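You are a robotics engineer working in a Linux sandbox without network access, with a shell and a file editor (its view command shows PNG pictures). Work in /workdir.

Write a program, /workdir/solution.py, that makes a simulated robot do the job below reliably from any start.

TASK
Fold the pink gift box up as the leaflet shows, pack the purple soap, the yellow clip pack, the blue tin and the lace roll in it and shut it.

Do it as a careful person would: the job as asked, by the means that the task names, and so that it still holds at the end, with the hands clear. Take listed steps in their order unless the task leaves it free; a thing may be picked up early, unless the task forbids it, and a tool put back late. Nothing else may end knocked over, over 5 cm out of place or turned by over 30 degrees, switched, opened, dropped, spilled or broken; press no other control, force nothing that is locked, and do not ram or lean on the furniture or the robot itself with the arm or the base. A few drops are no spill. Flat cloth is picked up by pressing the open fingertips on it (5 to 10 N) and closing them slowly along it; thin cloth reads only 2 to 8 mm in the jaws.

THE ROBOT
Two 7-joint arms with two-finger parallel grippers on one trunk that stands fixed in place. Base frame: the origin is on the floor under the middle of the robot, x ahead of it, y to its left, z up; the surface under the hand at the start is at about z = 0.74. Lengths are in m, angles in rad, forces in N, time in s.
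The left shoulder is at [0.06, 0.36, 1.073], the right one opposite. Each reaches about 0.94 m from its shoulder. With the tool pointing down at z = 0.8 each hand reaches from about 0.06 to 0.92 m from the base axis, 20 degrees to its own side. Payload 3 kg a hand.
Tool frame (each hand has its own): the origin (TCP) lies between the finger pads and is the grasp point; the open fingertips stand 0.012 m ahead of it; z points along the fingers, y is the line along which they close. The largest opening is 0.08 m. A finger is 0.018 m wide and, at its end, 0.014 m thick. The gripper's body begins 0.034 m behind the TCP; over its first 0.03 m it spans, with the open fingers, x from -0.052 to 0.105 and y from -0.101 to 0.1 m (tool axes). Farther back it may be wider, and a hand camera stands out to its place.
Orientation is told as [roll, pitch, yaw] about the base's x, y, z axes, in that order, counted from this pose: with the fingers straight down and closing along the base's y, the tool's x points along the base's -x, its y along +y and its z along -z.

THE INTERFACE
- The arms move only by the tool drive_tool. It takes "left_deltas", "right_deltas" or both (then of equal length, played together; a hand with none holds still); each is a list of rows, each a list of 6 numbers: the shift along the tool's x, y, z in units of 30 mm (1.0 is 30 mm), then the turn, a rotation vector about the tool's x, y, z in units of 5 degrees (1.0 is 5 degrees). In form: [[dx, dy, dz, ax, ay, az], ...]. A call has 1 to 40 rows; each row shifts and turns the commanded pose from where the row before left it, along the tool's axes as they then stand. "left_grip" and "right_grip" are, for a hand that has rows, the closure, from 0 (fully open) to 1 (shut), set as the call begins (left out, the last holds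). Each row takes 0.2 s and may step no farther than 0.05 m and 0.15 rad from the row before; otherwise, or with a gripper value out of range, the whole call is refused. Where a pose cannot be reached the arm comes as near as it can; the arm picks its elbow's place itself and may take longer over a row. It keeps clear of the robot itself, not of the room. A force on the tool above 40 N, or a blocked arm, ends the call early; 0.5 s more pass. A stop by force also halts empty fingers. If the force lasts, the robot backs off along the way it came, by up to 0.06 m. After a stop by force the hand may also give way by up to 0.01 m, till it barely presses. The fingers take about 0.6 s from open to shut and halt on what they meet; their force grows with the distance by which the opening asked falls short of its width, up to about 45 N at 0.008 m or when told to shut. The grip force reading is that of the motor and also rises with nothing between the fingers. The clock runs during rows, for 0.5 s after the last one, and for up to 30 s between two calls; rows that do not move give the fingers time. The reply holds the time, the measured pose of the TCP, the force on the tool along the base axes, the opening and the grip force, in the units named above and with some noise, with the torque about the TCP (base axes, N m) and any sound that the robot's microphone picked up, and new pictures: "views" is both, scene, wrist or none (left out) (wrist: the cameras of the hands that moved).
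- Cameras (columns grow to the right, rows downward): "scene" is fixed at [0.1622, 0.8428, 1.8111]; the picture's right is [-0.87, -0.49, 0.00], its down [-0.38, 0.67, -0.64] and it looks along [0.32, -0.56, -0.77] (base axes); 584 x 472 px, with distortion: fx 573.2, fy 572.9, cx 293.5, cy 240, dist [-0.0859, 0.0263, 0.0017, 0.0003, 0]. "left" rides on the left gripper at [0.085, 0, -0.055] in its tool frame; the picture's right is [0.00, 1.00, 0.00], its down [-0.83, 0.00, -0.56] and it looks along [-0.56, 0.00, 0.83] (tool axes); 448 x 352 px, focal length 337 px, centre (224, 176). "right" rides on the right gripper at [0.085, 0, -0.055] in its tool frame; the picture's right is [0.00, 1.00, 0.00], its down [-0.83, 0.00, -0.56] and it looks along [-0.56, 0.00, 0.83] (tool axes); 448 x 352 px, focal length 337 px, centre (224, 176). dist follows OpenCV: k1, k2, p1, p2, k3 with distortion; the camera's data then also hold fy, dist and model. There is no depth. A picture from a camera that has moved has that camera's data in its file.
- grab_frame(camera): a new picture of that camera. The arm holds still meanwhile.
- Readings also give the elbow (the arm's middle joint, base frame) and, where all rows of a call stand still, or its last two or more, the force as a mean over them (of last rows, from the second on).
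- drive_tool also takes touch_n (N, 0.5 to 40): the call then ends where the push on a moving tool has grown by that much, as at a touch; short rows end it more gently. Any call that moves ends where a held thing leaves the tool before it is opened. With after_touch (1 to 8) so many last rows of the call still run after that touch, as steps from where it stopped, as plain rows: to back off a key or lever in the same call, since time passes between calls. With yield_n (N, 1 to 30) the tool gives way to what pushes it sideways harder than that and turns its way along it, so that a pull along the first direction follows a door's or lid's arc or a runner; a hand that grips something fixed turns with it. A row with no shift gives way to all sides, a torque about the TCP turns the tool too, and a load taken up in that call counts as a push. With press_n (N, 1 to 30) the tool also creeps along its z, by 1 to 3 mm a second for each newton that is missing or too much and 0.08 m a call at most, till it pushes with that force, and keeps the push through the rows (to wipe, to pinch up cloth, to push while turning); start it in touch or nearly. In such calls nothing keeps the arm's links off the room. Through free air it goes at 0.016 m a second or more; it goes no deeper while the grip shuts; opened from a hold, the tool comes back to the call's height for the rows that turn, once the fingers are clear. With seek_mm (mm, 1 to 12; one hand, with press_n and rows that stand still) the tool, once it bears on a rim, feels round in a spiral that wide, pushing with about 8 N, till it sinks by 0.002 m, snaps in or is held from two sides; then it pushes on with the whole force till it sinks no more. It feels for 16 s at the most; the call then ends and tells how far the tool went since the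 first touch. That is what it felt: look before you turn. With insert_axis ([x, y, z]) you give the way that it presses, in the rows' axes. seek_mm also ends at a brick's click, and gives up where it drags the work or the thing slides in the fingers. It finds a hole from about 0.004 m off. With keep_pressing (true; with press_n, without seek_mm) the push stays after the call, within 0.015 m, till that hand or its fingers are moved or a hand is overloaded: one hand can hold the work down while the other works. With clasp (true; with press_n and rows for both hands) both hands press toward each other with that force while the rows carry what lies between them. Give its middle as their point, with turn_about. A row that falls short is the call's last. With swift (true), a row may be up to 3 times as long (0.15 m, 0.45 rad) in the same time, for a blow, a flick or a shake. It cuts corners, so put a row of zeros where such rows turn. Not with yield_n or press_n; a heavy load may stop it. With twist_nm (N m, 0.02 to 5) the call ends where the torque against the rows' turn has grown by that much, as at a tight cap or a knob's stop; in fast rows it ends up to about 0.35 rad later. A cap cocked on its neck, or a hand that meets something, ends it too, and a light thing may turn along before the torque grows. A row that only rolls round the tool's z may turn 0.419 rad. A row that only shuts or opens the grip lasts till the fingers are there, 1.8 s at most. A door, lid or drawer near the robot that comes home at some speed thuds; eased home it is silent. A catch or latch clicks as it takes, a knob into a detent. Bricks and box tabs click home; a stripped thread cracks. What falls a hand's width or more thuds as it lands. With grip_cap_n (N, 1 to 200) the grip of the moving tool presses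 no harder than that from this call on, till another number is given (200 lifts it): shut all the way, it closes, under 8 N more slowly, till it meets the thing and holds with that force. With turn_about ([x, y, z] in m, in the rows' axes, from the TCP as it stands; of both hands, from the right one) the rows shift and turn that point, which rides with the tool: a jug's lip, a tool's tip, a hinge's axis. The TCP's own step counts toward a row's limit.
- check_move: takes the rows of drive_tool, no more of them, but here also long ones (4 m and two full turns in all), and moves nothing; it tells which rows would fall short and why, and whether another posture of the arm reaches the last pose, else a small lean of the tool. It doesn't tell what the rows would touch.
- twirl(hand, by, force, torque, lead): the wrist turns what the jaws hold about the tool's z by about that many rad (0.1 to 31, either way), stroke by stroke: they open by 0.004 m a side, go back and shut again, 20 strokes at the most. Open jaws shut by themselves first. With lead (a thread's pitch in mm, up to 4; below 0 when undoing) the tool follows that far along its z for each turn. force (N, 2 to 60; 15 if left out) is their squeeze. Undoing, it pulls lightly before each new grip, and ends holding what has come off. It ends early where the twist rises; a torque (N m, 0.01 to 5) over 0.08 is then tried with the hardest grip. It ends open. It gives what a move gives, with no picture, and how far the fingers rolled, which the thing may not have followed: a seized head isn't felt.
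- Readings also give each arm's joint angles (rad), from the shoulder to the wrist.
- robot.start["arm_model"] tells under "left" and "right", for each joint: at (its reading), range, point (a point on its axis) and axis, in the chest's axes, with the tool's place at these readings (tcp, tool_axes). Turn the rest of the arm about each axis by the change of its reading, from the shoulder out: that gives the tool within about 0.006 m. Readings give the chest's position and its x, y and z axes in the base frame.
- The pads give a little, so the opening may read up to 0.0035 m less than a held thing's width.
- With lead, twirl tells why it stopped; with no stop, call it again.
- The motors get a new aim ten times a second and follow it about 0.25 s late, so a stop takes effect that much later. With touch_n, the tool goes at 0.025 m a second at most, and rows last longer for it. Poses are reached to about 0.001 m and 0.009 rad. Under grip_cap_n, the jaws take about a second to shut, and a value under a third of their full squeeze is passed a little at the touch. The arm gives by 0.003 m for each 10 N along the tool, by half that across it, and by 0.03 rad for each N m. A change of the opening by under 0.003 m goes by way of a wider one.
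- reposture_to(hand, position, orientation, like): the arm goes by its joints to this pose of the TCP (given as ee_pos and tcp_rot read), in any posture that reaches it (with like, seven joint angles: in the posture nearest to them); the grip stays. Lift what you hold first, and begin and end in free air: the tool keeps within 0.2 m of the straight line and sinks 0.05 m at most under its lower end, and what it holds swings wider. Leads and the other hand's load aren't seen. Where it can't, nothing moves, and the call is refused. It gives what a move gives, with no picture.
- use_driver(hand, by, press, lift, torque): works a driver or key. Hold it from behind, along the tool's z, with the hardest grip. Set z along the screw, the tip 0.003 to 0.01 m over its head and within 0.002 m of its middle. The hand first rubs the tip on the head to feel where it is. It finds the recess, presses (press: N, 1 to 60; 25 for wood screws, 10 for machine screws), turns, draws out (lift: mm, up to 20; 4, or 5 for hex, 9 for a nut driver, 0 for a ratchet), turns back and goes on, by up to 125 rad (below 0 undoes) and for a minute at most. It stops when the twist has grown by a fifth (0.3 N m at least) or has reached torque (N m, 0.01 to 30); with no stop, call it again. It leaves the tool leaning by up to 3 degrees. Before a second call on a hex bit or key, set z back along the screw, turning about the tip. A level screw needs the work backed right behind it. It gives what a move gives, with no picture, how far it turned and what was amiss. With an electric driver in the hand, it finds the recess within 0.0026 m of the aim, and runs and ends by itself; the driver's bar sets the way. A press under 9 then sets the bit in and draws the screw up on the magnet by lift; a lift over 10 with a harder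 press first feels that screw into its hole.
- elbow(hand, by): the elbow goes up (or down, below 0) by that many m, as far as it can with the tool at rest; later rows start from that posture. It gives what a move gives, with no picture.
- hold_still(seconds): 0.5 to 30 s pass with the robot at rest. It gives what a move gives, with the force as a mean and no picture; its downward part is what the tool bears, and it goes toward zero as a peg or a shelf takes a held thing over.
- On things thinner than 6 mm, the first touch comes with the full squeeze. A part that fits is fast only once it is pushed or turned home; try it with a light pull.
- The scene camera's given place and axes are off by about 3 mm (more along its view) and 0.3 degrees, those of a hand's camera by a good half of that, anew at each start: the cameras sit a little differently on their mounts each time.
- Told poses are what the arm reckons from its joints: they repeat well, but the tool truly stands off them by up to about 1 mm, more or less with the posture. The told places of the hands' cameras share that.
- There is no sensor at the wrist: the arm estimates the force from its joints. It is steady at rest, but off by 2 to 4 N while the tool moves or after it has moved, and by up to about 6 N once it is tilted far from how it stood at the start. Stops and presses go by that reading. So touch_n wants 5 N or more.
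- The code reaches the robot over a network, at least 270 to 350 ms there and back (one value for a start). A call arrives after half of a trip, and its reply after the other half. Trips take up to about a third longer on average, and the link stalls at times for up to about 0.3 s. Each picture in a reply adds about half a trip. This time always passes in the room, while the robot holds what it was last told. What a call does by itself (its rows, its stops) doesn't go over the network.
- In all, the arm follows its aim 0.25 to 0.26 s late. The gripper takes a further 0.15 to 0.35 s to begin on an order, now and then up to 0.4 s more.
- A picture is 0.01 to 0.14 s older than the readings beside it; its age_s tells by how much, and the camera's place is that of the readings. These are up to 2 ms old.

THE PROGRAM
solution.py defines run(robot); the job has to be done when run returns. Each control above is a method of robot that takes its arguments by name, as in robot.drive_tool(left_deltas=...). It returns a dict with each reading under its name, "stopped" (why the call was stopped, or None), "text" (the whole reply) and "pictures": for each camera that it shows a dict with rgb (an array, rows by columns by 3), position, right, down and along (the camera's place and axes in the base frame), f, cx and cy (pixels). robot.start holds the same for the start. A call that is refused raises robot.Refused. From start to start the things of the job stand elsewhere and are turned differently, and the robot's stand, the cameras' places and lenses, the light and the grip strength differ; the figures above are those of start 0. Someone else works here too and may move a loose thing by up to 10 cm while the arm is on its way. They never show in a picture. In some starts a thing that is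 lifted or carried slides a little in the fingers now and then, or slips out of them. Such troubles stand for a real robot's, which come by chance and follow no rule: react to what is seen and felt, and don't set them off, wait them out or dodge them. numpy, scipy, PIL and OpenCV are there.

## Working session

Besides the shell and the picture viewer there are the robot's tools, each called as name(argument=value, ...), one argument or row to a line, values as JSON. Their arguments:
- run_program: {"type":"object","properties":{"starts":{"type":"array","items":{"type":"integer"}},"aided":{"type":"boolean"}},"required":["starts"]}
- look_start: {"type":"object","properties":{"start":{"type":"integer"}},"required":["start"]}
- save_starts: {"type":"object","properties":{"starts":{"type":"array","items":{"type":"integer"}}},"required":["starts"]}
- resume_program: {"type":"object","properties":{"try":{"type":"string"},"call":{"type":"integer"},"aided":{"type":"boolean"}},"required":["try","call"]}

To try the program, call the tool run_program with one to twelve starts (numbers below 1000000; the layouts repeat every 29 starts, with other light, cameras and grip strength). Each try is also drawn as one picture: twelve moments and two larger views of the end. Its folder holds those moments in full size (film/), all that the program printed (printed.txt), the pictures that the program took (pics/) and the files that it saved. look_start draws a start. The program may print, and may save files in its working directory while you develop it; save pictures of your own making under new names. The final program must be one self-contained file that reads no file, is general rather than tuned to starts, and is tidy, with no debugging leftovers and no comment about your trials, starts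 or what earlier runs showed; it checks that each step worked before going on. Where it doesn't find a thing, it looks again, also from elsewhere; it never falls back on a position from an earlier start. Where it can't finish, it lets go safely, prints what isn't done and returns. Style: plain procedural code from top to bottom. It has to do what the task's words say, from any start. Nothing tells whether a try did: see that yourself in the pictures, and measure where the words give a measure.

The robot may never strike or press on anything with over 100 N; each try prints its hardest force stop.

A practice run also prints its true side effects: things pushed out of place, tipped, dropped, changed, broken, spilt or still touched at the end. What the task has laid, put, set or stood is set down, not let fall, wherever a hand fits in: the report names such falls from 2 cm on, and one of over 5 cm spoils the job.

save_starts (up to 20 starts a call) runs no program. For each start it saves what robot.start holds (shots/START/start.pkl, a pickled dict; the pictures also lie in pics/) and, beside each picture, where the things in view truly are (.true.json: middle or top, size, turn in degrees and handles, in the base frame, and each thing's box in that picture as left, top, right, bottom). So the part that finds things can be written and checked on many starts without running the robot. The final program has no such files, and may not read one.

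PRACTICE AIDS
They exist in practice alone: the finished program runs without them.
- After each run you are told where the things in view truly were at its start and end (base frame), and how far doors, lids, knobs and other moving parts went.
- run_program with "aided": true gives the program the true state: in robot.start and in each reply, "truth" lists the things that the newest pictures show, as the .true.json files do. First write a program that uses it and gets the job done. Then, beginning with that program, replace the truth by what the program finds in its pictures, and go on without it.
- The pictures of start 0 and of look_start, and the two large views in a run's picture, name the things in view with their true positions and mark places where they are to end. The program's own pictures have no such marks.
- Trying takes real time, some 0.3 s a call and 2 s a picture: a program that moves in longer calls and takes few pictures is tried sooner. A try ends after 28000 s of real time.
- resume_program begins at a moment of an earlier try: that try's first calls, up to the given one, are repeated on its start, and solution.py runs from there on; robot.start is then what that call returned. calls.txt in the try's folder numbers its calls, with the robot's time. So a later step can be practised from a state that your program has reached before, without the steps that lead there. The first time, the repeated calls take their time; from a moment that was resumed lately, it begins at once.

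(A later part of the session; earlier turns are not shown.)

```bash
cd /workdir && cat src/p4.py
```

```text
# ---------------------------------------------------------------- the folds

def both_ways(fold, *arguments):
    """A two-handed step with either hand as the worker."""
    return [fold(worker, holder, *arguments) for worker, holder in (HANDS, HANDS[::-1])]


def first_stroke(worker, finger, length, most):
    """Lift a flat panel's edge by friction, which leaves it standing a little off the table.

    finger(x, z) is the pose whose pushing edge is x from the crease and z over the table.
    """
    arc = [finger(length * cos(a) - 7.5, length * sin(a)) for a in range(0, most + 1, 3)]
    return [
        go({worker: [finger(length + 12, 14), finger(length + 8, 9), finger(length + 6, 6)]}, step=20),
        go({worker: finger(length + 6, -FEEL_DEPTH)}, step=1, rest=1, feel=worker),
        go({worker: [finger(length + 6, 1), finger(length + 1, 0), finger(length - 6, 0), finger(length - 6, -2)]}, step=1),
        go({worker: arc}, rest=12)]


def edge_lift(worker, finger, length, most, seconds):
    """Get in under a flat panel's edge and push the panel over to the angle `most`."""
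    arm = length - 9

    def lean(angle):
        return np.interp(angle, (60, 110), (0, 25))

    def behind(angle):
        out = arm + np.interp(angle, (152, 176), (0, 14))
        off = 1.5 + 18 * max(0, -sin(angle + lean(angle)))
        return finger(out * cos(angle) + off * sin(angle), 1.5 + out * sin(angle) - off * cos(angle), lean(angle))

    rising = [finger((length - 1.5) * cos(a), max(2, length * sin(a) - 11), lean(a)) for a in range(15, 91, 5)]
    away = 34 if most < 140 else 12
    return [
        *first_stroke(worker, finger, length, 33),
        go({worker: [finger(length + 2, length / 2), finger(length + 6, 7), finger(length + 6, 4), finger(length + 5, 1.5)]},
           step=8),
        go({worker: rising + [behind(a) for a in [*range(95, most, 5), most]]}, hold=seconds),
        go({worker: [behind(a) for a in range(most - 10, 95, -10)]
            + [finger(12, arm + 2, 18), finger(away, arm + 6, 15), finger(away, 75, 15)]})]


def hold_and_lift(worker, holder, press, width, finger, length, most, seconds):
    """Crease a flat panel while the other hand, this far open, holds the card down at the pose `press`."""
    against = fingertip(finger(length, 0)) - fingertip(finger(0, 0))
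    return [go({holder: lifted(press, 72), worker: finger(length + 16, 75)}, openings={holder: width, worker: NEARLY_SHUT}),
            go({holder: lifted(press, 7)}, step=20),
            go({holder: [press, pressing(press, 6 * against / length + (0, 0, -26))]}, step=2, rest=1),
            *edge_lift(worker, finger, length, most, seconds),
            go({holder: [press, lifted(press, 72)]})]


def side_finger(s, crease, v):
    return lambda x, z, lean=0: mirrored(tip(crease + x, v, z, 180, -lean, at=(-9, 0)), s)


def side_ways(s, both_flat):
    """The holder stands in line with the push or, if the other side is flat too, across it at one end."""
    stands = [(tip(-52, v, CARD, 0, -20, at=(9, 0)), NEARLY_SHUT, v) for v in (0, -40, 40)]
    stands += [(tip(-58, e * 35, CARD, 180 + 90 * e, -25, at=(9, 0)), 72, -e * 40) for e in (-1, 1)] * both_flat
    return [way for press, width, v in stands
            for way in both_ways(hold_and_lift, mirrored(press, s), width, side_finger(s, 91.5, v), 49.5, 138, 6)]


def wing_ways(s):
    """The wings get only a light crease: their spring against the sides is what keeps the lid shut."""
    press = mirrored(tip(-52, 192, CARD, 0, -20, at=(9, 0)), s)
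    return both_ways(hold_and_lift, press, NEARLY_SHUT, side_finger(s, 87.5, 192), 40.7, 100, 1)


def fold_ear(worker, holder, s, e):
    """Pinch the tip of the back (e = 1) or front (e = -1) ear and swing it in about its crease."""
    arm = 47 if e > 0 else 49

    def ear(angle, z=27, out=0):
        pose = tip(91.5 + out - arm * sin(angle), e * (63 + arm * cos(angle)), z, 180 - e * (90 - angle))
        return mirrored(pose, s)

    def wall(z):
        return tip(-s * (91.5 + 0.176 * (z - 1.5)), -e * (40 + 0.2 * (z - 27)), z, 90, -22 * e, -10 * s)

    return [go({holder: wall(90), worker: ear(0, 90, 4)}, openings={holder: 40, worker: 40}),
            go({holder: wall(27), worker: ear(0, 27, 4)}, step=20),
            go({holder: wall(27), worker: ear(0)}, openings={holder: 0, worker: 0}, rest=4),
            go({worker: [ear(a) for a in np.linspace(0, 152, 23)[1:]]}, hold=7),
            go({worker: [ear(a) for a in np.linspace(152, 90, 10)[1:]]}),
            go({holder: [], worker: []}, openings={holder: 32, worker: 32}, rest=3),
            go({holder: wall(90), worker: ear(90, 90)})]


def ear_ways(s, e):
    return both_ways(fold_ear, s, e)


def curl_front_wall(worker, s):
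    """Raise the flat front wall and roll its top and the inner wall over the ears, with open jaws.

    Of two creases this close, the one that gives first takes all the bending. So the finger
    bears near the inner wall's root till the wall top has been creased.
    """
    gap = 54

    def finger(v, z, u=-52):
        return mirrored(tip(u, v, z, 0, 0, -3 if z < 30 else 0, at=(0, gap / 2 + 14)), s)

    def toward(angle):
        return np.array([-cos(angle), sin(angle)])

    def bearing(front, top, inner, out):
        """The point of the inner wall's face that is `out` from its root, with the creases at these angles."""
        root = (-66.7, 1.5) + 49 * toward(front) + 6.5 * toward(front + top)
        return root + out * toward(front + top + inner) - 1.5 * toward(front + top + inner + 90)

    def raising(angle):
        front = (angle - 15) / 1.4
        v, z = bearing(front, (angle - front) / 2, (angle - front) / 2, 47 if angle < 90 else 40)
        return finger(v, max(4, z - 7) if angle < 90 else z)

    return finger(-185, 90, 15), gap, [
        *first_stroke(worker, lambda x, z: finger(-122.2 - x, z, 15), 46.8, 48),
        go({worker: [finger(-160, 40, 15), finger(-180, 30, 15), finger(-180, 7), finger(-180, 4)]}, step=10),
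        go({worker: [raising(a) for a in range(20, 131, 5)]}, hold=5),
        go({worker: [raising(a) for a in range(120, 89, -10)] + [finger(-145, 85), finger(-145, 56)]}, step=12),
        go({worker: [finger(-112, 66), finger(-85, 73), finger(*bearing(86, 14, 14, 18))]}, step=5),
        go({worker: [finger(*bearing(86, top, min(24, 6 + top / 1.8), 18)) for top in range(20, 71, 5)]}, hold=3),
        go({worker: [finger(-38, 60), finger(-18, 60), finger(-18, 38)]}, step=4)]


def scoop_front_wall(worker, s):
    """Stand a front wall up that is curled already: one finger pushes it, the other comes down inside."""
    def jaws(v, z, roll=38):
        return mirrored(tip(-52, v, z, 0, 0, roll, at=(0, -20)), s)

    return jaws(-130, 90), 40, [
        go({worker: jaws(-130, 33)}, step=12),
        go({worker: [jaws(-97, 33), jaws(-69, 36)] + [jaws(-69, 37, roll) for roll in range(36, -1, -3)]}, step=4)]


def roll_front_wall(worker, holder, s, start):
    """After `start` has brought the jaws astride the wall, pinch it and press the tabs home with the palm."""
    def wall(z, out=0):
        return mirrored(tip(91.5 + out, 30, z, 90, 25), s)

    def astride(z, v=-63.5, lean=0):
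        return mirrored(turned_about((0, -66.7, 1.5), (lean, 0, 0)) @ tip(-52, v, z), s)

    def rock(most):
        """If the tabs jam on the base, leaning the wall outward lifts them."""
        return go({worker: [astride(14, lean=a) for a in (*range(most), *[most] * 4, *range(most, -1, -1))]},
                  rest=2, unless=lambda: tabs_home() or opening(worker) < 11.5)

    hover, gap, moves = start(worker, s)
    latch = [go({worker: astride(14, -60)}, openings={worker: 18}, step=2, rest=2, unless=tabs_home),
             go({worker: astride(14)}, openings={worker: 0}, step=2, rest=4, unless=tabs_home), rock(5), rock(9),
             go({worker: []}, grip_cap_n=7, rest=4, unless=tabs_home),
             go({worker: astride(3)}, step=1.5, rest=3, unless=tabs_home)]
    return [go({holder: wall(90, 4), worker: hover}, openings={holder: 40, worker: gap}),
            go({holder: wall(30, 4)}, step=20), go({holder: wall(30)}, openings={holder: 0}, rest=4), *moves,
            go({worker: astride(38, -54)}, openings={worker: 30}, step=4, rest=2),
            go({worker: astride(14, -54)}, step=4), *latch, *latch,
            go({worker: astride(12), holder: []}, openings={worker: 30, holder: 34}, step=4, rest=2),
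            go({worker: astride(80), holder: wall(90, 2)}, step=20)]


def tabs_home():
    return state.clicks >= 2


def front_wall_ways(start):
    return both_ways(roll_front_wall, 1, start) + both_ways(roll_front_wall, -1, start)


def fold_flap(worker, holder, s):
    """The flap is creased past square, so that it finds its way in behind the front wall by itself."""
    def finger(x, z, lean=0):
        return tip(s * 45, 238.4 + x, z, 270, -lean, at=(-9, 0))

    return hold_and_lift(worker, holder, tip(0, 146, CARD, 90, -25, at=(9, 0)), 60, finger, 41.6, 180, 8)


def flap_ways():
    return [fold_flap("left", "right", -1), fold_flap("right", "left", 1)]


def raise_back_wall(worker, holder, s):
    """Pinch a wing and swing the lid, and the back wall with it, upright."""
    def wall(z):
        return mirrored(tip(-91.5, -30 - 0.7 * (z - 28), z, 90, -35), s)

    def wing(angle, z=22, out=0):
        pose = tip(87.5 + out, 187 + 0.53 * (z - 22), z, 270, -28)
        return mirrored(turned_about((0, 66.6, 1.5), (angle, 0, 0)) @ pose, s)

    return [go({holder: wall(80), worker: wing(0, 80, 12)}, openings={holder: 40, worker: 60}),
            go({holder: wall(28), worker: wing(0, 22, 12)}, step=20),
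            go({holder: wall(28), worker: wing(0)}, openings={holder: 0, worker: 0}, rest=4),
            go({worker: [wing(a) for a in range(3, 91, 3)]}, hold=7),
            go({worker: [wing(a) for a in range(87, 47, -3)]}),
            go({worker: wing(48, 22, 12), holder: []}, openings={worker: 60, holder: 34}, rest=3),
            go({worker: wing(48, 80, 12), holder: wall(80)})]


def back_wall_ways():
    return [raise_back_wall("right", "left", 1), raise_back_wall("left", "right", -1)]


def crease(panel, ways, later, expected, good):
    """Fold a panel till it is seen to rest at an angle within `good`; `later` are the next steps' ways."""
    state.creased.append(panel)
    for _ in range(TRIES):
        if attempt(panel, [ways] + later):
            state.angles[panel] = expected
        look([{panel: angle} for angle in range(0, 121, 8)])
        if good[0] <= state.angles[panel] <= good[1]:
            return
    raise Unfinished(f"the {panel} could not be folded")


def lock_front_wall():
    """Roll the front wall till its tabs click into their slots and it is seen to stay."""
    parts = ("front wall", "wall top", "inner wall")
    state.creased += parts
    shapes = [(a, b, c) for a in (0, 25, 45, 65, 90) for b in (0, 25, 50, 80) for c in (0, 25, 50, 75, 100)]
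    for _ in range(TRIES):
        if state.angles["front wall"] < 80:
            state.clicks = 0
        curled = sum(state.angles[part] for part in parts) > 125
        if attempt("front wall", [front_wall_ways(scoop_front_wall if curled else curl_front_wall)]):
            state.angles.update(zip(parts, (90, 80, 99)))
        look([dict(zip(parts, shape)) for shape in shapes])
        if tabs_home() and state.angles["front wall"] > 80:
            return
    raise Unfinished("the front wall did not lock")


def fold_box():
    first = min(NAME_OF, key=lambda s: ranked(side_ways(s, True), state.place)[0][0])
    sides = {NAME_OF[s] + " side": side_ways(s, s == first) for s in (first, -first)}
    ears = {f"{NAME_OF[s]} {end} ear": ear_ways(s, e) for s in NAME_OF for end, e in (("front", -1), ("back", 1))}
    wings = {NAME_OF[s] + " wing": wing_ways(s) for s in NAME_OF}
    front, flap, back = front_wall_ways(curl_front_wall), flap_ways(), back_wall_ways()
    for panel, ways in sides.items():
        crease(panel, ways, [*ears.values(), front], 81, (70, 100))
    for panel, ways in ears.items():
        crease(panel, ways, [*ears.values(), front], 88, (78, 105))
    lock_front_wall()
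    for panel, ways in wings.items():
        crease(panel, ways, [*wings.values(), flap, back], 50, (38, 75))
    crease("flap", flap, [back], 102, (98, 120))
    state.creased.append("lid")
    crease("back wall", back, [packing_ways(), shutting_ways()], 41, (30, 70))
```

```bash
cd /workdir && cat src/p5.py src/p9.py src/dbg.py build.sh
```

```text
# ---------------------------------------------------------------- packing

GRIP_HEIGHT = 8.0       # of the fingertips over what a good lies on
SQUEEZE = 15
TOUCH = 9


def other(hand):
    return HANDS[1 - HANDS.index(hand)]


def placed_rim(name, lying):
    return apply(on_table(lying.place), good_rim(name, lying.level + GOODS[name].size[2]))


def clash(poses, width, but, loaded=False):
    """How far the box and the goods, all but one, would come within 5 mm of a hand at these poses."""
    points = [apply(pose, EDGE_POINTS[name, CARD][0]) for name, pose in panel_frames(state.place, state.angles).items()
              if name != "base"]
    for name, lying in state.lying.items():
        rim = placed_rim(name, lying)
        points += [np.linspace(rim, corner, 9).reshape(-1, 3) for corner in rim[::len(rim) // 4]] * (name != but)
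    points = np.vstack(points)
    fingers = [((-9, 9), sorted((s * width / 2, s * (width / 2 + thick))), z)
               for s in (-1, 1) for thick, z in ((14, (-5, 12)), (24, (-34, -8)))]
    low, high = np.moveaxis(np.array(HAND_BLOCKS + fingers + [LOAD_BLOCK] * loaded), 2, 0)
    seen = [apply(np.linalg.inv(pose), points)[:, None] for pose in poses]
    return max(0, 5 + max(np.minimum(one - low, high - one).min(2).max() for one in seen))


def inspect(spot, turn=0):
    """Look straight down on a spot; the goods that lie there are noted and their names returned."""
    hand = "right" if spot[1] < 120 else "left"
    x, y = np.clip(spot[0], 330, state.edge + TABLE_DEPTH - 60), spot[1]
    views = photograph({hand: tip(x, y, TABLE_Z + 215, SIDE_OF[hand] * (turn - 90), 25),
                        other(hand): parked(other(hand), spot)})
    if in_box(spot)[1] and not locate(views):
        look()
    found = {name: sight(name, view) for name in GOODS for view in views if view.hand == hand}
    found = {name: lying for name, lying in found.items() if lying}
    state.lying.update(found)
    state.expected.update({name: lying.place[:2] for name, lying in found.items()})
    return found


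def find(name):
    """Look for a good where it ought to be, then round that spot, then all over the table."""
    spot = state.expected.get(name, state.board)
    near = [spot + 110 * np.array([cos(a), sin(a)]) for a in range(0, 360, 90)]
    far = [(state.edge + x, y) for y in range(-420, 481, 180) for x in (130, 370)]
    state.lying.pop(name, None)
    for where, turn in [(spot, 0), (spot, 50), (spot, -50)] + [(one, 0) for one in near + [state.place] + far]:
        if name in inspect(where, turn):
            return state.lying[name]
    raise Unfinished(f"the {name} was not found lying flat")


def grip_yaws(name):
    """The tool's yaws, from the way of a good's width, at which the jaws span it as they should."""
    return (90, 270) if GOODS[name].across == GOODS[name].size[0] else (0, 180)


def grips_on(name, lying):
    yaws = range(0, 360, 30) if GOODS[name].round else grip_yaws(name)
    return [on_table(lying.place) @ tip(0, 0, lying.level + GRIP_HEIGHT, yaw) for yaw in yaws]


def drop_pose(name, yaw):
    return tip(*GOODS[name].drop, CARD + GRIP_HEIGHT - 0.5, yaw)


def packing_ways():
    """The right hand's poses in the box, for choosing where the box is to stand."""
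    return [[go({"right": lifted(drop_pose(name, 90 if GOODS[name].across < 60 else yaw), z)})
             for name in GOODS for z in (120, 0)] for yaw in (0, 180)]


def best_grip(name, lying, width):
    """The hand, its pose on the good and its yaw in the box that will give the least trouble."""
    def trouble(hand, pose):
        return hand_trouble(hand, np.array([[pose, lifted(pose, 110)]]))[0]

    grips = [(grip, 5 * clash([grip], width, name)) for grip in grips_on(name, lying)]
    options = []
    for hand in HANDS:
        for yaw in grip_yaws(name):
            drop = box_frame() @ drop_pose(name, yaw)
            cost = trouble(hand, drop) + 20 * (yaw == 270)
            options += [(cost + tight + trouble(hand, grip) + 0.03 * abs(heading(hand, grip) - heading(hand, drop)),
                         hand, grip, yaw) for grip, tight in grips]
    return min(options, key=lambda option: option[0])[1:]


def holds(hand, name):
    return abs(opening(hand) - GOODS[name].across + 1) < 4


def lower(hand, pose):
    """Go down to a pose, or to a touch on the way; the result is how far short the hand has stopped."""
    try:
        drive({hand: pose}, step=5, rest=1, touch_n=TOUCH)
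    except Trouble:
        pass
    return state.aim[hand][2, 3] - pose[2, 3]


def carry(hand, name, end, **options):
    """Take a held good to a pose: up, across as low as is clear, and down."""
    start = state.aim[hand]
    for height in (80, 110, 150, SAFE_Z):
        way = [lifted(pose, max(0, TABLE_Z + height - fingertip(pose)[2])) for pose in (start, end)]
        if clash(poses_between(hand, *way, 12), GOODS[name].across, name, loaded=True) == 0:
            break
    drive({hand: way + [end], other(hand): []}, step=25, **options)
    if not holds(hand, name):
        raise Trouble("it has slipped")


def release(hand, name):
    set_openings({hand: GOODS[name].across + 6}, rest=4)
    state.expected[name] = state.aim[hand][:2, 3]
    state.lying.pop(name, None)
    drive({hand: lifted(state.aim[hand], 60)}, step=12)


def pick_up(name, lying):
    """Grip a good after a last look at it from close by; the result is the hand and its yaw in the box."""
    width = min(80, GOODS[name].across + (8 if lying.level == CARD else 18))
    hand, grip, yaw = best_grip(name, lying, width)
    zero_drift()
    travel({hand: lifted(grip, 105), other(hand): parked(other(hand), lying.place)},
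           rest=2, pictures=True, openings={hand: width})
    closer = next(sight(name, view) for view in new_views() if view.hand == hand)
    if closer is None or np.linalg.norm(closer.place[:2] - lying.place[:2]) > 12:
        if lying.level != CARD:
            raise Trouble("it is not where it was")
        closer = lying
    if GOODS[name].round:
        closer.place[2] = lying.place[2]
    grip = min(grips_on(name, closer), key=lambda pose: np.abs(pose - grip)[:3, :3].sum())
    drive({hand: [lifted(grip, 60), lifted(grip, 50 if lying.level == CARD else 22)]}, step=20)
    if lower(hand, grip) > 2:
        raise Trouble("a finger came down on something")
    set_openings({hand: 0}, rest=7, grip_cap_n=SQUEEZE)
    if not holds(hand, name):
        raise Trouble("the jaws did not close on it squarely")
    return hand, yaw


def put_in(name, lying):
    """Move a good into the box. If it can't be set down there, it goes back to where it was."""
    hand, yaw = pick_up(name, lying)
    taken_from = state.aim[hand]
    try:
        for _ in range(3):
            place = state.place
            carry(hand, name, lifted(box_frame() @ drop_pose(name, yaw), 120), rest=2, pictures=True)
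            if not locate(new_views()):
                raise Trouble("the box is not where it was")
            if np.linalg.norm(state.place[:2] - place[:2]) < 15:
                break
        drop = box_frame() @ drop_pose(name, yaw)
        drive({hand: [lifted(drop, 100), lifted(drop, 58)]}, step=20)
        if lower(hand, drop) > 7 or not holds(hand, name):
            raise Trouble("it did not go in")
        release(hand, name)
    except Trouble:
        state.expected[name] = state.aim[hand][:2, 3]
        wait(1)
        if state.pinching[hand] and opening(hand) > 10:
            carry(hand, name, lifted(taken_from, 30))
            lower(hand, taken_from)
            release(hand, name)
        look()
        raise


def shove(name, spot):
    """Push a good that lies at this spot of the box toward its side, which makes room for the next."""
    slot = np.array(GOODS[name].slot)
    behind = np.array([-np.sign(slot[0]) * (GOODS[name].size[0] + NEARLY_SHUT + 28) / 2, 0])

    def moves(hand):
        def finger(at, gap, z=CARD + GRIP_HEIGHT):
            return {hand: tip(*(at + behind * (1 + gap / abs(behind[0]))), z, 90)}
        return [go(finger(spot, 7, 130), openings={hand: NEARLY_SHUT}), go(finger(spot, 7, 32), step=20),
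                go(finger(spot, 7), step=5, touch_n=TOUCH), go(finger(spot, 0), step=3), go(finger(slot, 0), step=3, rest=1),
                go(finger(slot, 6), step=3), go(finger(slot, 6, 80), step=20)]

    perform(ranked([moves(hand) for hand in HANDS], state.place)[0][1])


def stowed(name, lying):
    """Whether a good lies on the box's floor, clear of where the lid's wings and flap will come."""
    rim = apply(np.linalg.inv(box_frame()), placed_rim(name, lying))[:, :2]
    low, high = GOODS[name].zone
    return (rim >= low).all() and (rim <= high).all()


def pack(name):
    for _ in range(2 * TRIES):
        lying = find(name)
        if stowed(name, lying):
            return
        spot, inside = in_box(lying.place)
        to_go = np.array(GOODS[name].slot) - spot
        askew = 0 if GOODS[name].round else abs(wrap(2 * (lying.place[2] - state.place[2]))) / 2
        try:
            if inside and askew < 25 and 0 < to_go[0] * np.sign(GOODS[name].slot[0]) < 45 and abs(to_go[1]) < 14:
                shove(name, spot)
            else:
                put_in(name, lying)
        except Trouble as trouble:
            print(f"{name}: {trouble}")
            let_go()
    if not in_box(find(name).place)[1]:
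        raise Unfinished(f"the {name} could not be packed")


def pack_goods():
    state.packing, state.margin = True, 54
    try:
        choose_way([packing_ways(), shutting_ways()], carrying=True)
    except Trouble as trouble:
        print("moving the box:", trouble)
        let_go()
        look()
    for name in GOODS:
        pack(name)
    seen = inspect(state.place)
    for name in GOODS:
        if name not in seen or not in_box(seen[name].place)[1]:
            pack(name)


# ---------------------------------------------------------------- shutting the lid

HANDOVER = 51           # the lid's angle at which the hands change over to the wings


def straddle(s, lid, out, up=0):
    """Open jaws astride the lid's edge and its wing, with the lid at this angle on the upright back wall."""
    swing = turned_about((0, 66.6, 1.5), (90, 0, 0)) @ turned_about((0, 115.5, 1.5), (lid, 0, 0))
    return mirrored(swing @ frame((89 + out, 220, 21.85 - up), (0, 140, 0)) @ tip(0, 0, 0, 270, -10, at=(9, -17)), s)


def lid_finger(s, v, z):
    return tip(s * 35, v + 9, z, 270)


def on_lid(s, lid, off=0):
    arm = np.interp(lid, (0, 90), (112, 100))
    return lid_finger(s, 66.6 - arm * sin(lid) + 1.5 * cos(lid) + off, 50.5 + arm * cos(lid) + 1.5 * sin(lid) + off)


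def swing_lid(worker, holder, s):
    """Hold the front wall down and push the lid up and over till its wings are just above the sides."""
    def press(z):
        return tip(0, -64, z, 90, -40, at=(9, 0))

    back, lid = state.angles["back wall"], state.angles["back wall"] + state.angles["lid"]
    v = 66.6 + 49 * cos(back) + 125.5 * cos(lid) + 20
    first = int(np.clip(np.degrees(np.arctan2(49 * sin(back) + 124 * sin(lid), v - 86.6)), 25, 88))
    rising = [lid_finger(s, 66.6 + 174.5 * cos(a) + 1.5 * sin(a), 1.5 + 173 * sin(a) - np.interp(a, (30, 43, 90), (22, 29, 10)))
              for a in range(first, 89, 3)]
    return [go({holder: press(90), worker: lid_finger(s, v, 200)}, openings={holder: 50, worker: NEARLY_SHUT}),
            go({holder: press(58)}, step=12), go({holder: press(48)}, step=2, rest=1),
            go({worker: lid_finger(s, v, fingertip(rising[0])[2])}, step=20),
            go({worker: rising + [on_lid(s, a) for a in range(3, HANDOVER + 1, 3)]}, hold=8),
            go({holder: press(60)}, step=3),
            go({holder: mirrored(tip(-60, -120, 110, 90, -20), s)}),
            go({holder: mirrored(tip(-200, -80, 150, 90), s)}, openings={holder: 34})]


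def tuck_wings(worker, holder, s):
    """Take the lid over by its wings, one hand after the other, squeeze them in and lower it.

    The wings are squeezed till one of them lies on its finger's pad, which centres the loose box.
    """
    def approach(side):
        return [straddle(side, HANDOVER, out, up) for out, up in ((60, 30), (25, 8), (25, 0))]

    def both(*stages):
        """Each stage: the lid's angle, how far the jaws are out and up, and how far the box is drawn forward."""
        return {hand: [frame((0, -drawn, 0)) @ straddle(side, angle, out, up) for angle, out, up, drawn in stages]
                for hand, side in ((worker, s), (holder, -s))}

    squeeze = [(47, 18, 0, 3), (44, 13, 0, 4), (41, 9, 0, 5), (37, 2, 0, 6), (37, -6, 0, 7), (37, -14, 0, 9), (38, -14, 0, 16)]
    sink = [(a, np.interp(a, (53, 68), (-14, 8)), 0, 16 + (min(a, 62) - 38) / 2) for a in range(41, 72, 3)]
    return [go({holder: approach(-s)}, step=15),
            go({worker: on_lid(s, HANDOVER, 25)}, step=6),
            go({worker: [mirrored(tip(200, 60, 200, 180), s), mirrored(tip(220, 0, 180, 90), s)]}, openings={worker: 34}),
            go({worker: approach(s)}, step=15),
            go(both(*squeeze, *sink), step=9, hold=5),
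            go(both((71, 14, 12, 28)), step=4), go(both((71, 40, 50, 28)), step=12)]


def shutting_ways():
    return [swing_lid(*hands, s) + tuck_wings(*hands, s) for hands, s in ((HANDS[::-1], 1), (HANDS, -1))]


def press_lid(hand):
    def finger(z):
        return {hand: tip(0, -25, z, 90)}

    return [go(finger(150), openings={hand: NEARLY_SHUT}), go(finger(115), step=15), go(finger(50), step=3, hold=8),
            go(finger(62), step=3), go(finger(100), step=15)]


def wings_inside():
    return state.angles["back wall"] > 78 and state.angles["lid"] > 50


def shut_box():
    """Tuck the wings in and press the lid home, till it is seen to stay down with no hand on it."""
    def shape(back, lid):
        return {"back wall": back, "lid": lid, **{name + " wing": 88 if lid > 45 else 55 for name in NAME_OF.values()}}

    state.margin = 0
    shapes = [shape(back, lid) for back in (35, 50, 65, 80, 90) for lid in range(0, 91, 10)]
    for _ in range(TRIES + 1):
        if wings_inside():
            if attempt("lid", [[press_lid(hand) for hand in HANDS]], carrying=False):
                state.angles.update(shape(89, 92))
                wait(5)
        elif attempt("lid", [shutting_ways()]):
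            state.angles.update(shape(89, 66))
            state.place = state.place + (*box_frame()[:2, 1] * -35, 0)
        look(shapes)
        if state.angles["back wall"] > 84 and state.angles["back wall"] + state.angles["lid"] > 177:
            return
    raise Unfinished("the lid would not stay shut")


# ---------------------------------------------------------------- the job

def begin(robot):
    state.robot, state.reply = robot, robot.start
    state.aim = {hand: tool_pose(hand) for hand in HANDS}
    state.mount = {hand: np.zeros(6) for hand in HANDS}
    state.pinching = {hand: False for hand in HANDS}
    state.place = np.array([520.0, 170.0, 0.0])
    state.angles = {name: 0.0 for name in PANELS}
    state.white, state.lying, state.expected = {}, {}, {}
    state.creased, state.tried = [], []
    state.clicks, state.packing, state.margin = 0, False, 14


def run(robot):
    begin(robot)
    jobs = [("finding the box", survey), ("folding the box", fold_box), ("packing the goods", pack_goods),
            ("shutting the lid", shut_box)]
    for number, (_, job) in enumerate(jobs):
        try:
            job()
        except (Trouble, Unfinished) as trouble:
            let_go()
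            print(f"Stopped: {trouble}. Not done: {', '.join(name for name, _ in jobs[number:])}.")
            return
    print("The box is folded, packed and shut.")


# ======== development only
import pickle, os, time as _time, json as _json
np.set_printoptions(precision=1, suppress=True, linewidth=220)
CFG = _json.loads('''@CFG@''')
_D = SimpleNamespace(calls=0, T={}, new=[], done=[], log=None, n=0, t0=_time.time())
_TN = {'left wing': 'left lid wing', 'right wing': 'right lid wing', 'flap': 'lid flap'}
def _ab(n): return ''.join(w[0] for w in n.split()).upper() if n != 'flap' else 'LF'
def _note(r):
    tr = r.get('truth')
    if tr:
        tr = tr['things'] if isinstance(tr, dict) else tr
        _D.new = [t['name'] for t in tr]; _D.T.update({t['name']: t for t in tr})
def _true():
    b = _D.T.get('pink gift box') if 'pink gift box' in _D.new else None
    an = {n: _D.T['pink gift box ' + _TN.get(n, n)]['now'] for n in PANELS if 'pink gift box ' + _TN.get(n, n) in _D.new}
    return (np.array([b['centre'][0] * 1000, b['centre'][1] * 1000, b['yaw']]) if b else None), an
class _Robot:
    def __init__(s, r): s.r = r; s.Refused = r.Refused; s.start = r.start
    def __getattr__(s, name):
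        def call(*a, **k):
            t0 = _time.time()
            try: r = getattr(s.r, name)(*a, **k)
            except s.Refused as e: _say('REFUSED', name, e); raise
            _D.calls += 1; _note(r)
            if name == 'check_move': print(_D.calls, 'CHECK', f'{_time.time()-t0:.1f}s', len(k['left_deltas']), r['text'][:CFG.get('chk', 160)].replace('\n', ' / '), file=_D.log, flush=True)
            if name in ('drive_tool', 'hold_still'):
                B = np.linalg.inv(box_frame()); keep = state.reply; state.reply = r
                t = f"{_D.calls} t={r['time']:.0f}"
                for h in HANDS:
                    if h + '_deltas' in k or name == 'hold_still':
                        t += f" {h[0]}{fingertip(B @ tool_pose(h))} F{np.round(B[:3, :3] @ np.array(r[h + '_wrist_force'])).astype(int)} o{opening(h):.0f}" + (f"/{r[h + '_grasp_force']:.0f}" if r[h + '_grasp_force'] > 3 else '')
                state.reply = keep
                if r['stopped']: t += ' STOP ' + str(r['stopped'])[:200]
                t += ''.join(' ' + l[:200] for l in r['text'].split('\n') if 'heard' in l or 'short' in l)
                if name == 'drive_tool' and CFG.get('peek') and _D.step in CFG['peek'] and k.get('views') != 'wrist':
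                    cam = CFG.get('cam', 'scene'); cam = [h for h in HANDS if h + '_deltas' in k][-1] if cam == 'own' else cam
                    _note(s.r.grab_frame(camera=cam)); _D.calls += 1; p, an = _true()
                    t += ' | ' + ' '.join(f'{_ab(n)}={a:.0f}' for n, a in an.items() if n in CFG.get('show', PANELS) and abs(a) > 0.6)
                    if p is not None: t += f" box{apply(B, (*p[:2], 740))[:2]} {wrap(p[2] - state.place[2]):.0f}"
                print(t, file=_D.log, flush=True)
            return r
        return call
def _say(*a):
    print(*a); print(*a, file=_D.log, flush=True)
_new_views = new_views
def new_views():
    _D.n += 1
    keep = {k: v for k, v in vars(state).items() if k not in ('robot', 'room', 'tried')}
    if CFG.get('save', 1): pickle.dump(dict(state=keep, step=_D.step, calls=_D.calls), open(f'v{_D.n:03d}.pkl', 'wb'))
    _D.views = _new_views()
    return _D.views
def _report(tag):
    p, an = _true()
    t = f"{tag} v{_D.n} c{_D.calls} t={state.reply['time']:.0f} at[{state.place[0]:.0f},{state.place[1]:.0f},{state.place[2]:.0f}] mm={mismatch(_D.views):.3f}"
    if p is not None: t += f" err[{state.place[0]-p[0]:.1f},{state.place[1]-p[1]:.1f},{wrap(state.place[2]-p[2]):.1f}]"
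    for n in PANELS:
        if n == _D.step or (n in an and abs(an[n] - state.angles[n]) > 4) or (_D.step == 'front wall' and n in ('wall top', 'inner wall')) or (_D.step == 'shut' and n in ('lid', 'back wall', 'flap', 'left wing', 'right wing')):
            t += f" {_ab(n)}={state.angles[n]:.0f}/{an[n]:.0f}" if n in an else f" {_ab(n)}={state.angles[n]:.0f}"
    _say(t)
_look = look
def look(*a, **k):
    try: _look(*a, **k)
    finally:
        _report('  look'); pickle.dump(dict(state={k: v for k, v in vars(state).items() if k not in ('robot', 'tried')}, done=_D.done, calls=_D.calls, n=_D.n), open(f'ck_{_D.calls}.pkl', 'wb'))
_find = find
def find(name):
    l = _find(name); t = _D.T.get(name); sp, ins = in_box(l.place)
    _say(f"  find v{_D.n} c{_D.calls} L{l.level:.0f} " + (f"in{sp} y{wrap(2*(l.place[2]-state.place[2]))/2*(not GOODS[name].round):.0f}" if ins else f"{l.place}") + (f" err{l.place[:2] - np.array(t['centre'][:2]) * 1000}" if t else ''))
    if ins: _report('   box')
    return l
_carry_to = carry_to
def carry_to(t):
    _say('  carry', np.array(t)); _carry_to(t)
def _step(fn, name):
    def wrapped(*a, **k):
        n = name(*a)
        if n in _D.done: return
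        _D.step = n
        pickle.dump(dict(state={k: v for k, v in vars(state).items() if k not in ('robot', 'tried')}, done=_D.done, calls=_D.calls, n=_D.n), open(f'ck_{_D.calls}.pkl', 'wb'))
        if CFG.get('until') == n: raise SystemExit
        _say(f'{n} (call {_D.calls}, real {_time.time()-_D.t0:.0f})')
        out = fn(*a, **k); _D.done.append(n)
        if n == 'survey': _report(f'  edge {state.edge}')
        return out
    return wrapped
survey = _step(survey, lambda: 'survey')
crease = _step(crease, lambda p, *a: p)
lock_front_wall = _step(lock_front_wall, lambda *a: 'front wall')
if 'pack' in globals(): pack = _step(pack, lambda n, *a: n)
_pack_goods = pack_goods
def pack_goods():
    if 'purple soap' not in _D.done: _pack_goods()
if 'shut_box' in globals(): shut_box = _step(shut_box, lambda *a: 'shut')
TRIES = CFG.get('tries', TRIES)
_begin = begin
def begin(robot):
    _D.log = open('log.txt', 'w'); _D.step = ''
    _begin(_Robot(robot)); _note(robot.start)
    if CFG.get('resume'):
        c = pickle.load(open(CFG['resume'], 'rb'))
        vars(state).update(c['state']); _D.done = c['done'] + CFG.get('done', []); _D.calls = c['calls']; _D.n = c['n']
#!/bin/bash
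# build.sh final | build.sh '{"resume": "...", "until": "...", "peek": [...]}'
cd /workdir
if [ "$1" = final ]; then cat src/p[1-9].py > solution.py
else (cat src/p[1-9].py; sed "s|@CFG@|${1:-{\}}|" src/dbg.py) > solution.py; fi
python3 -m pyflakes solution.py 2>/dev/null; python3 -m py_compile solution.py && wc -l solution.py
```

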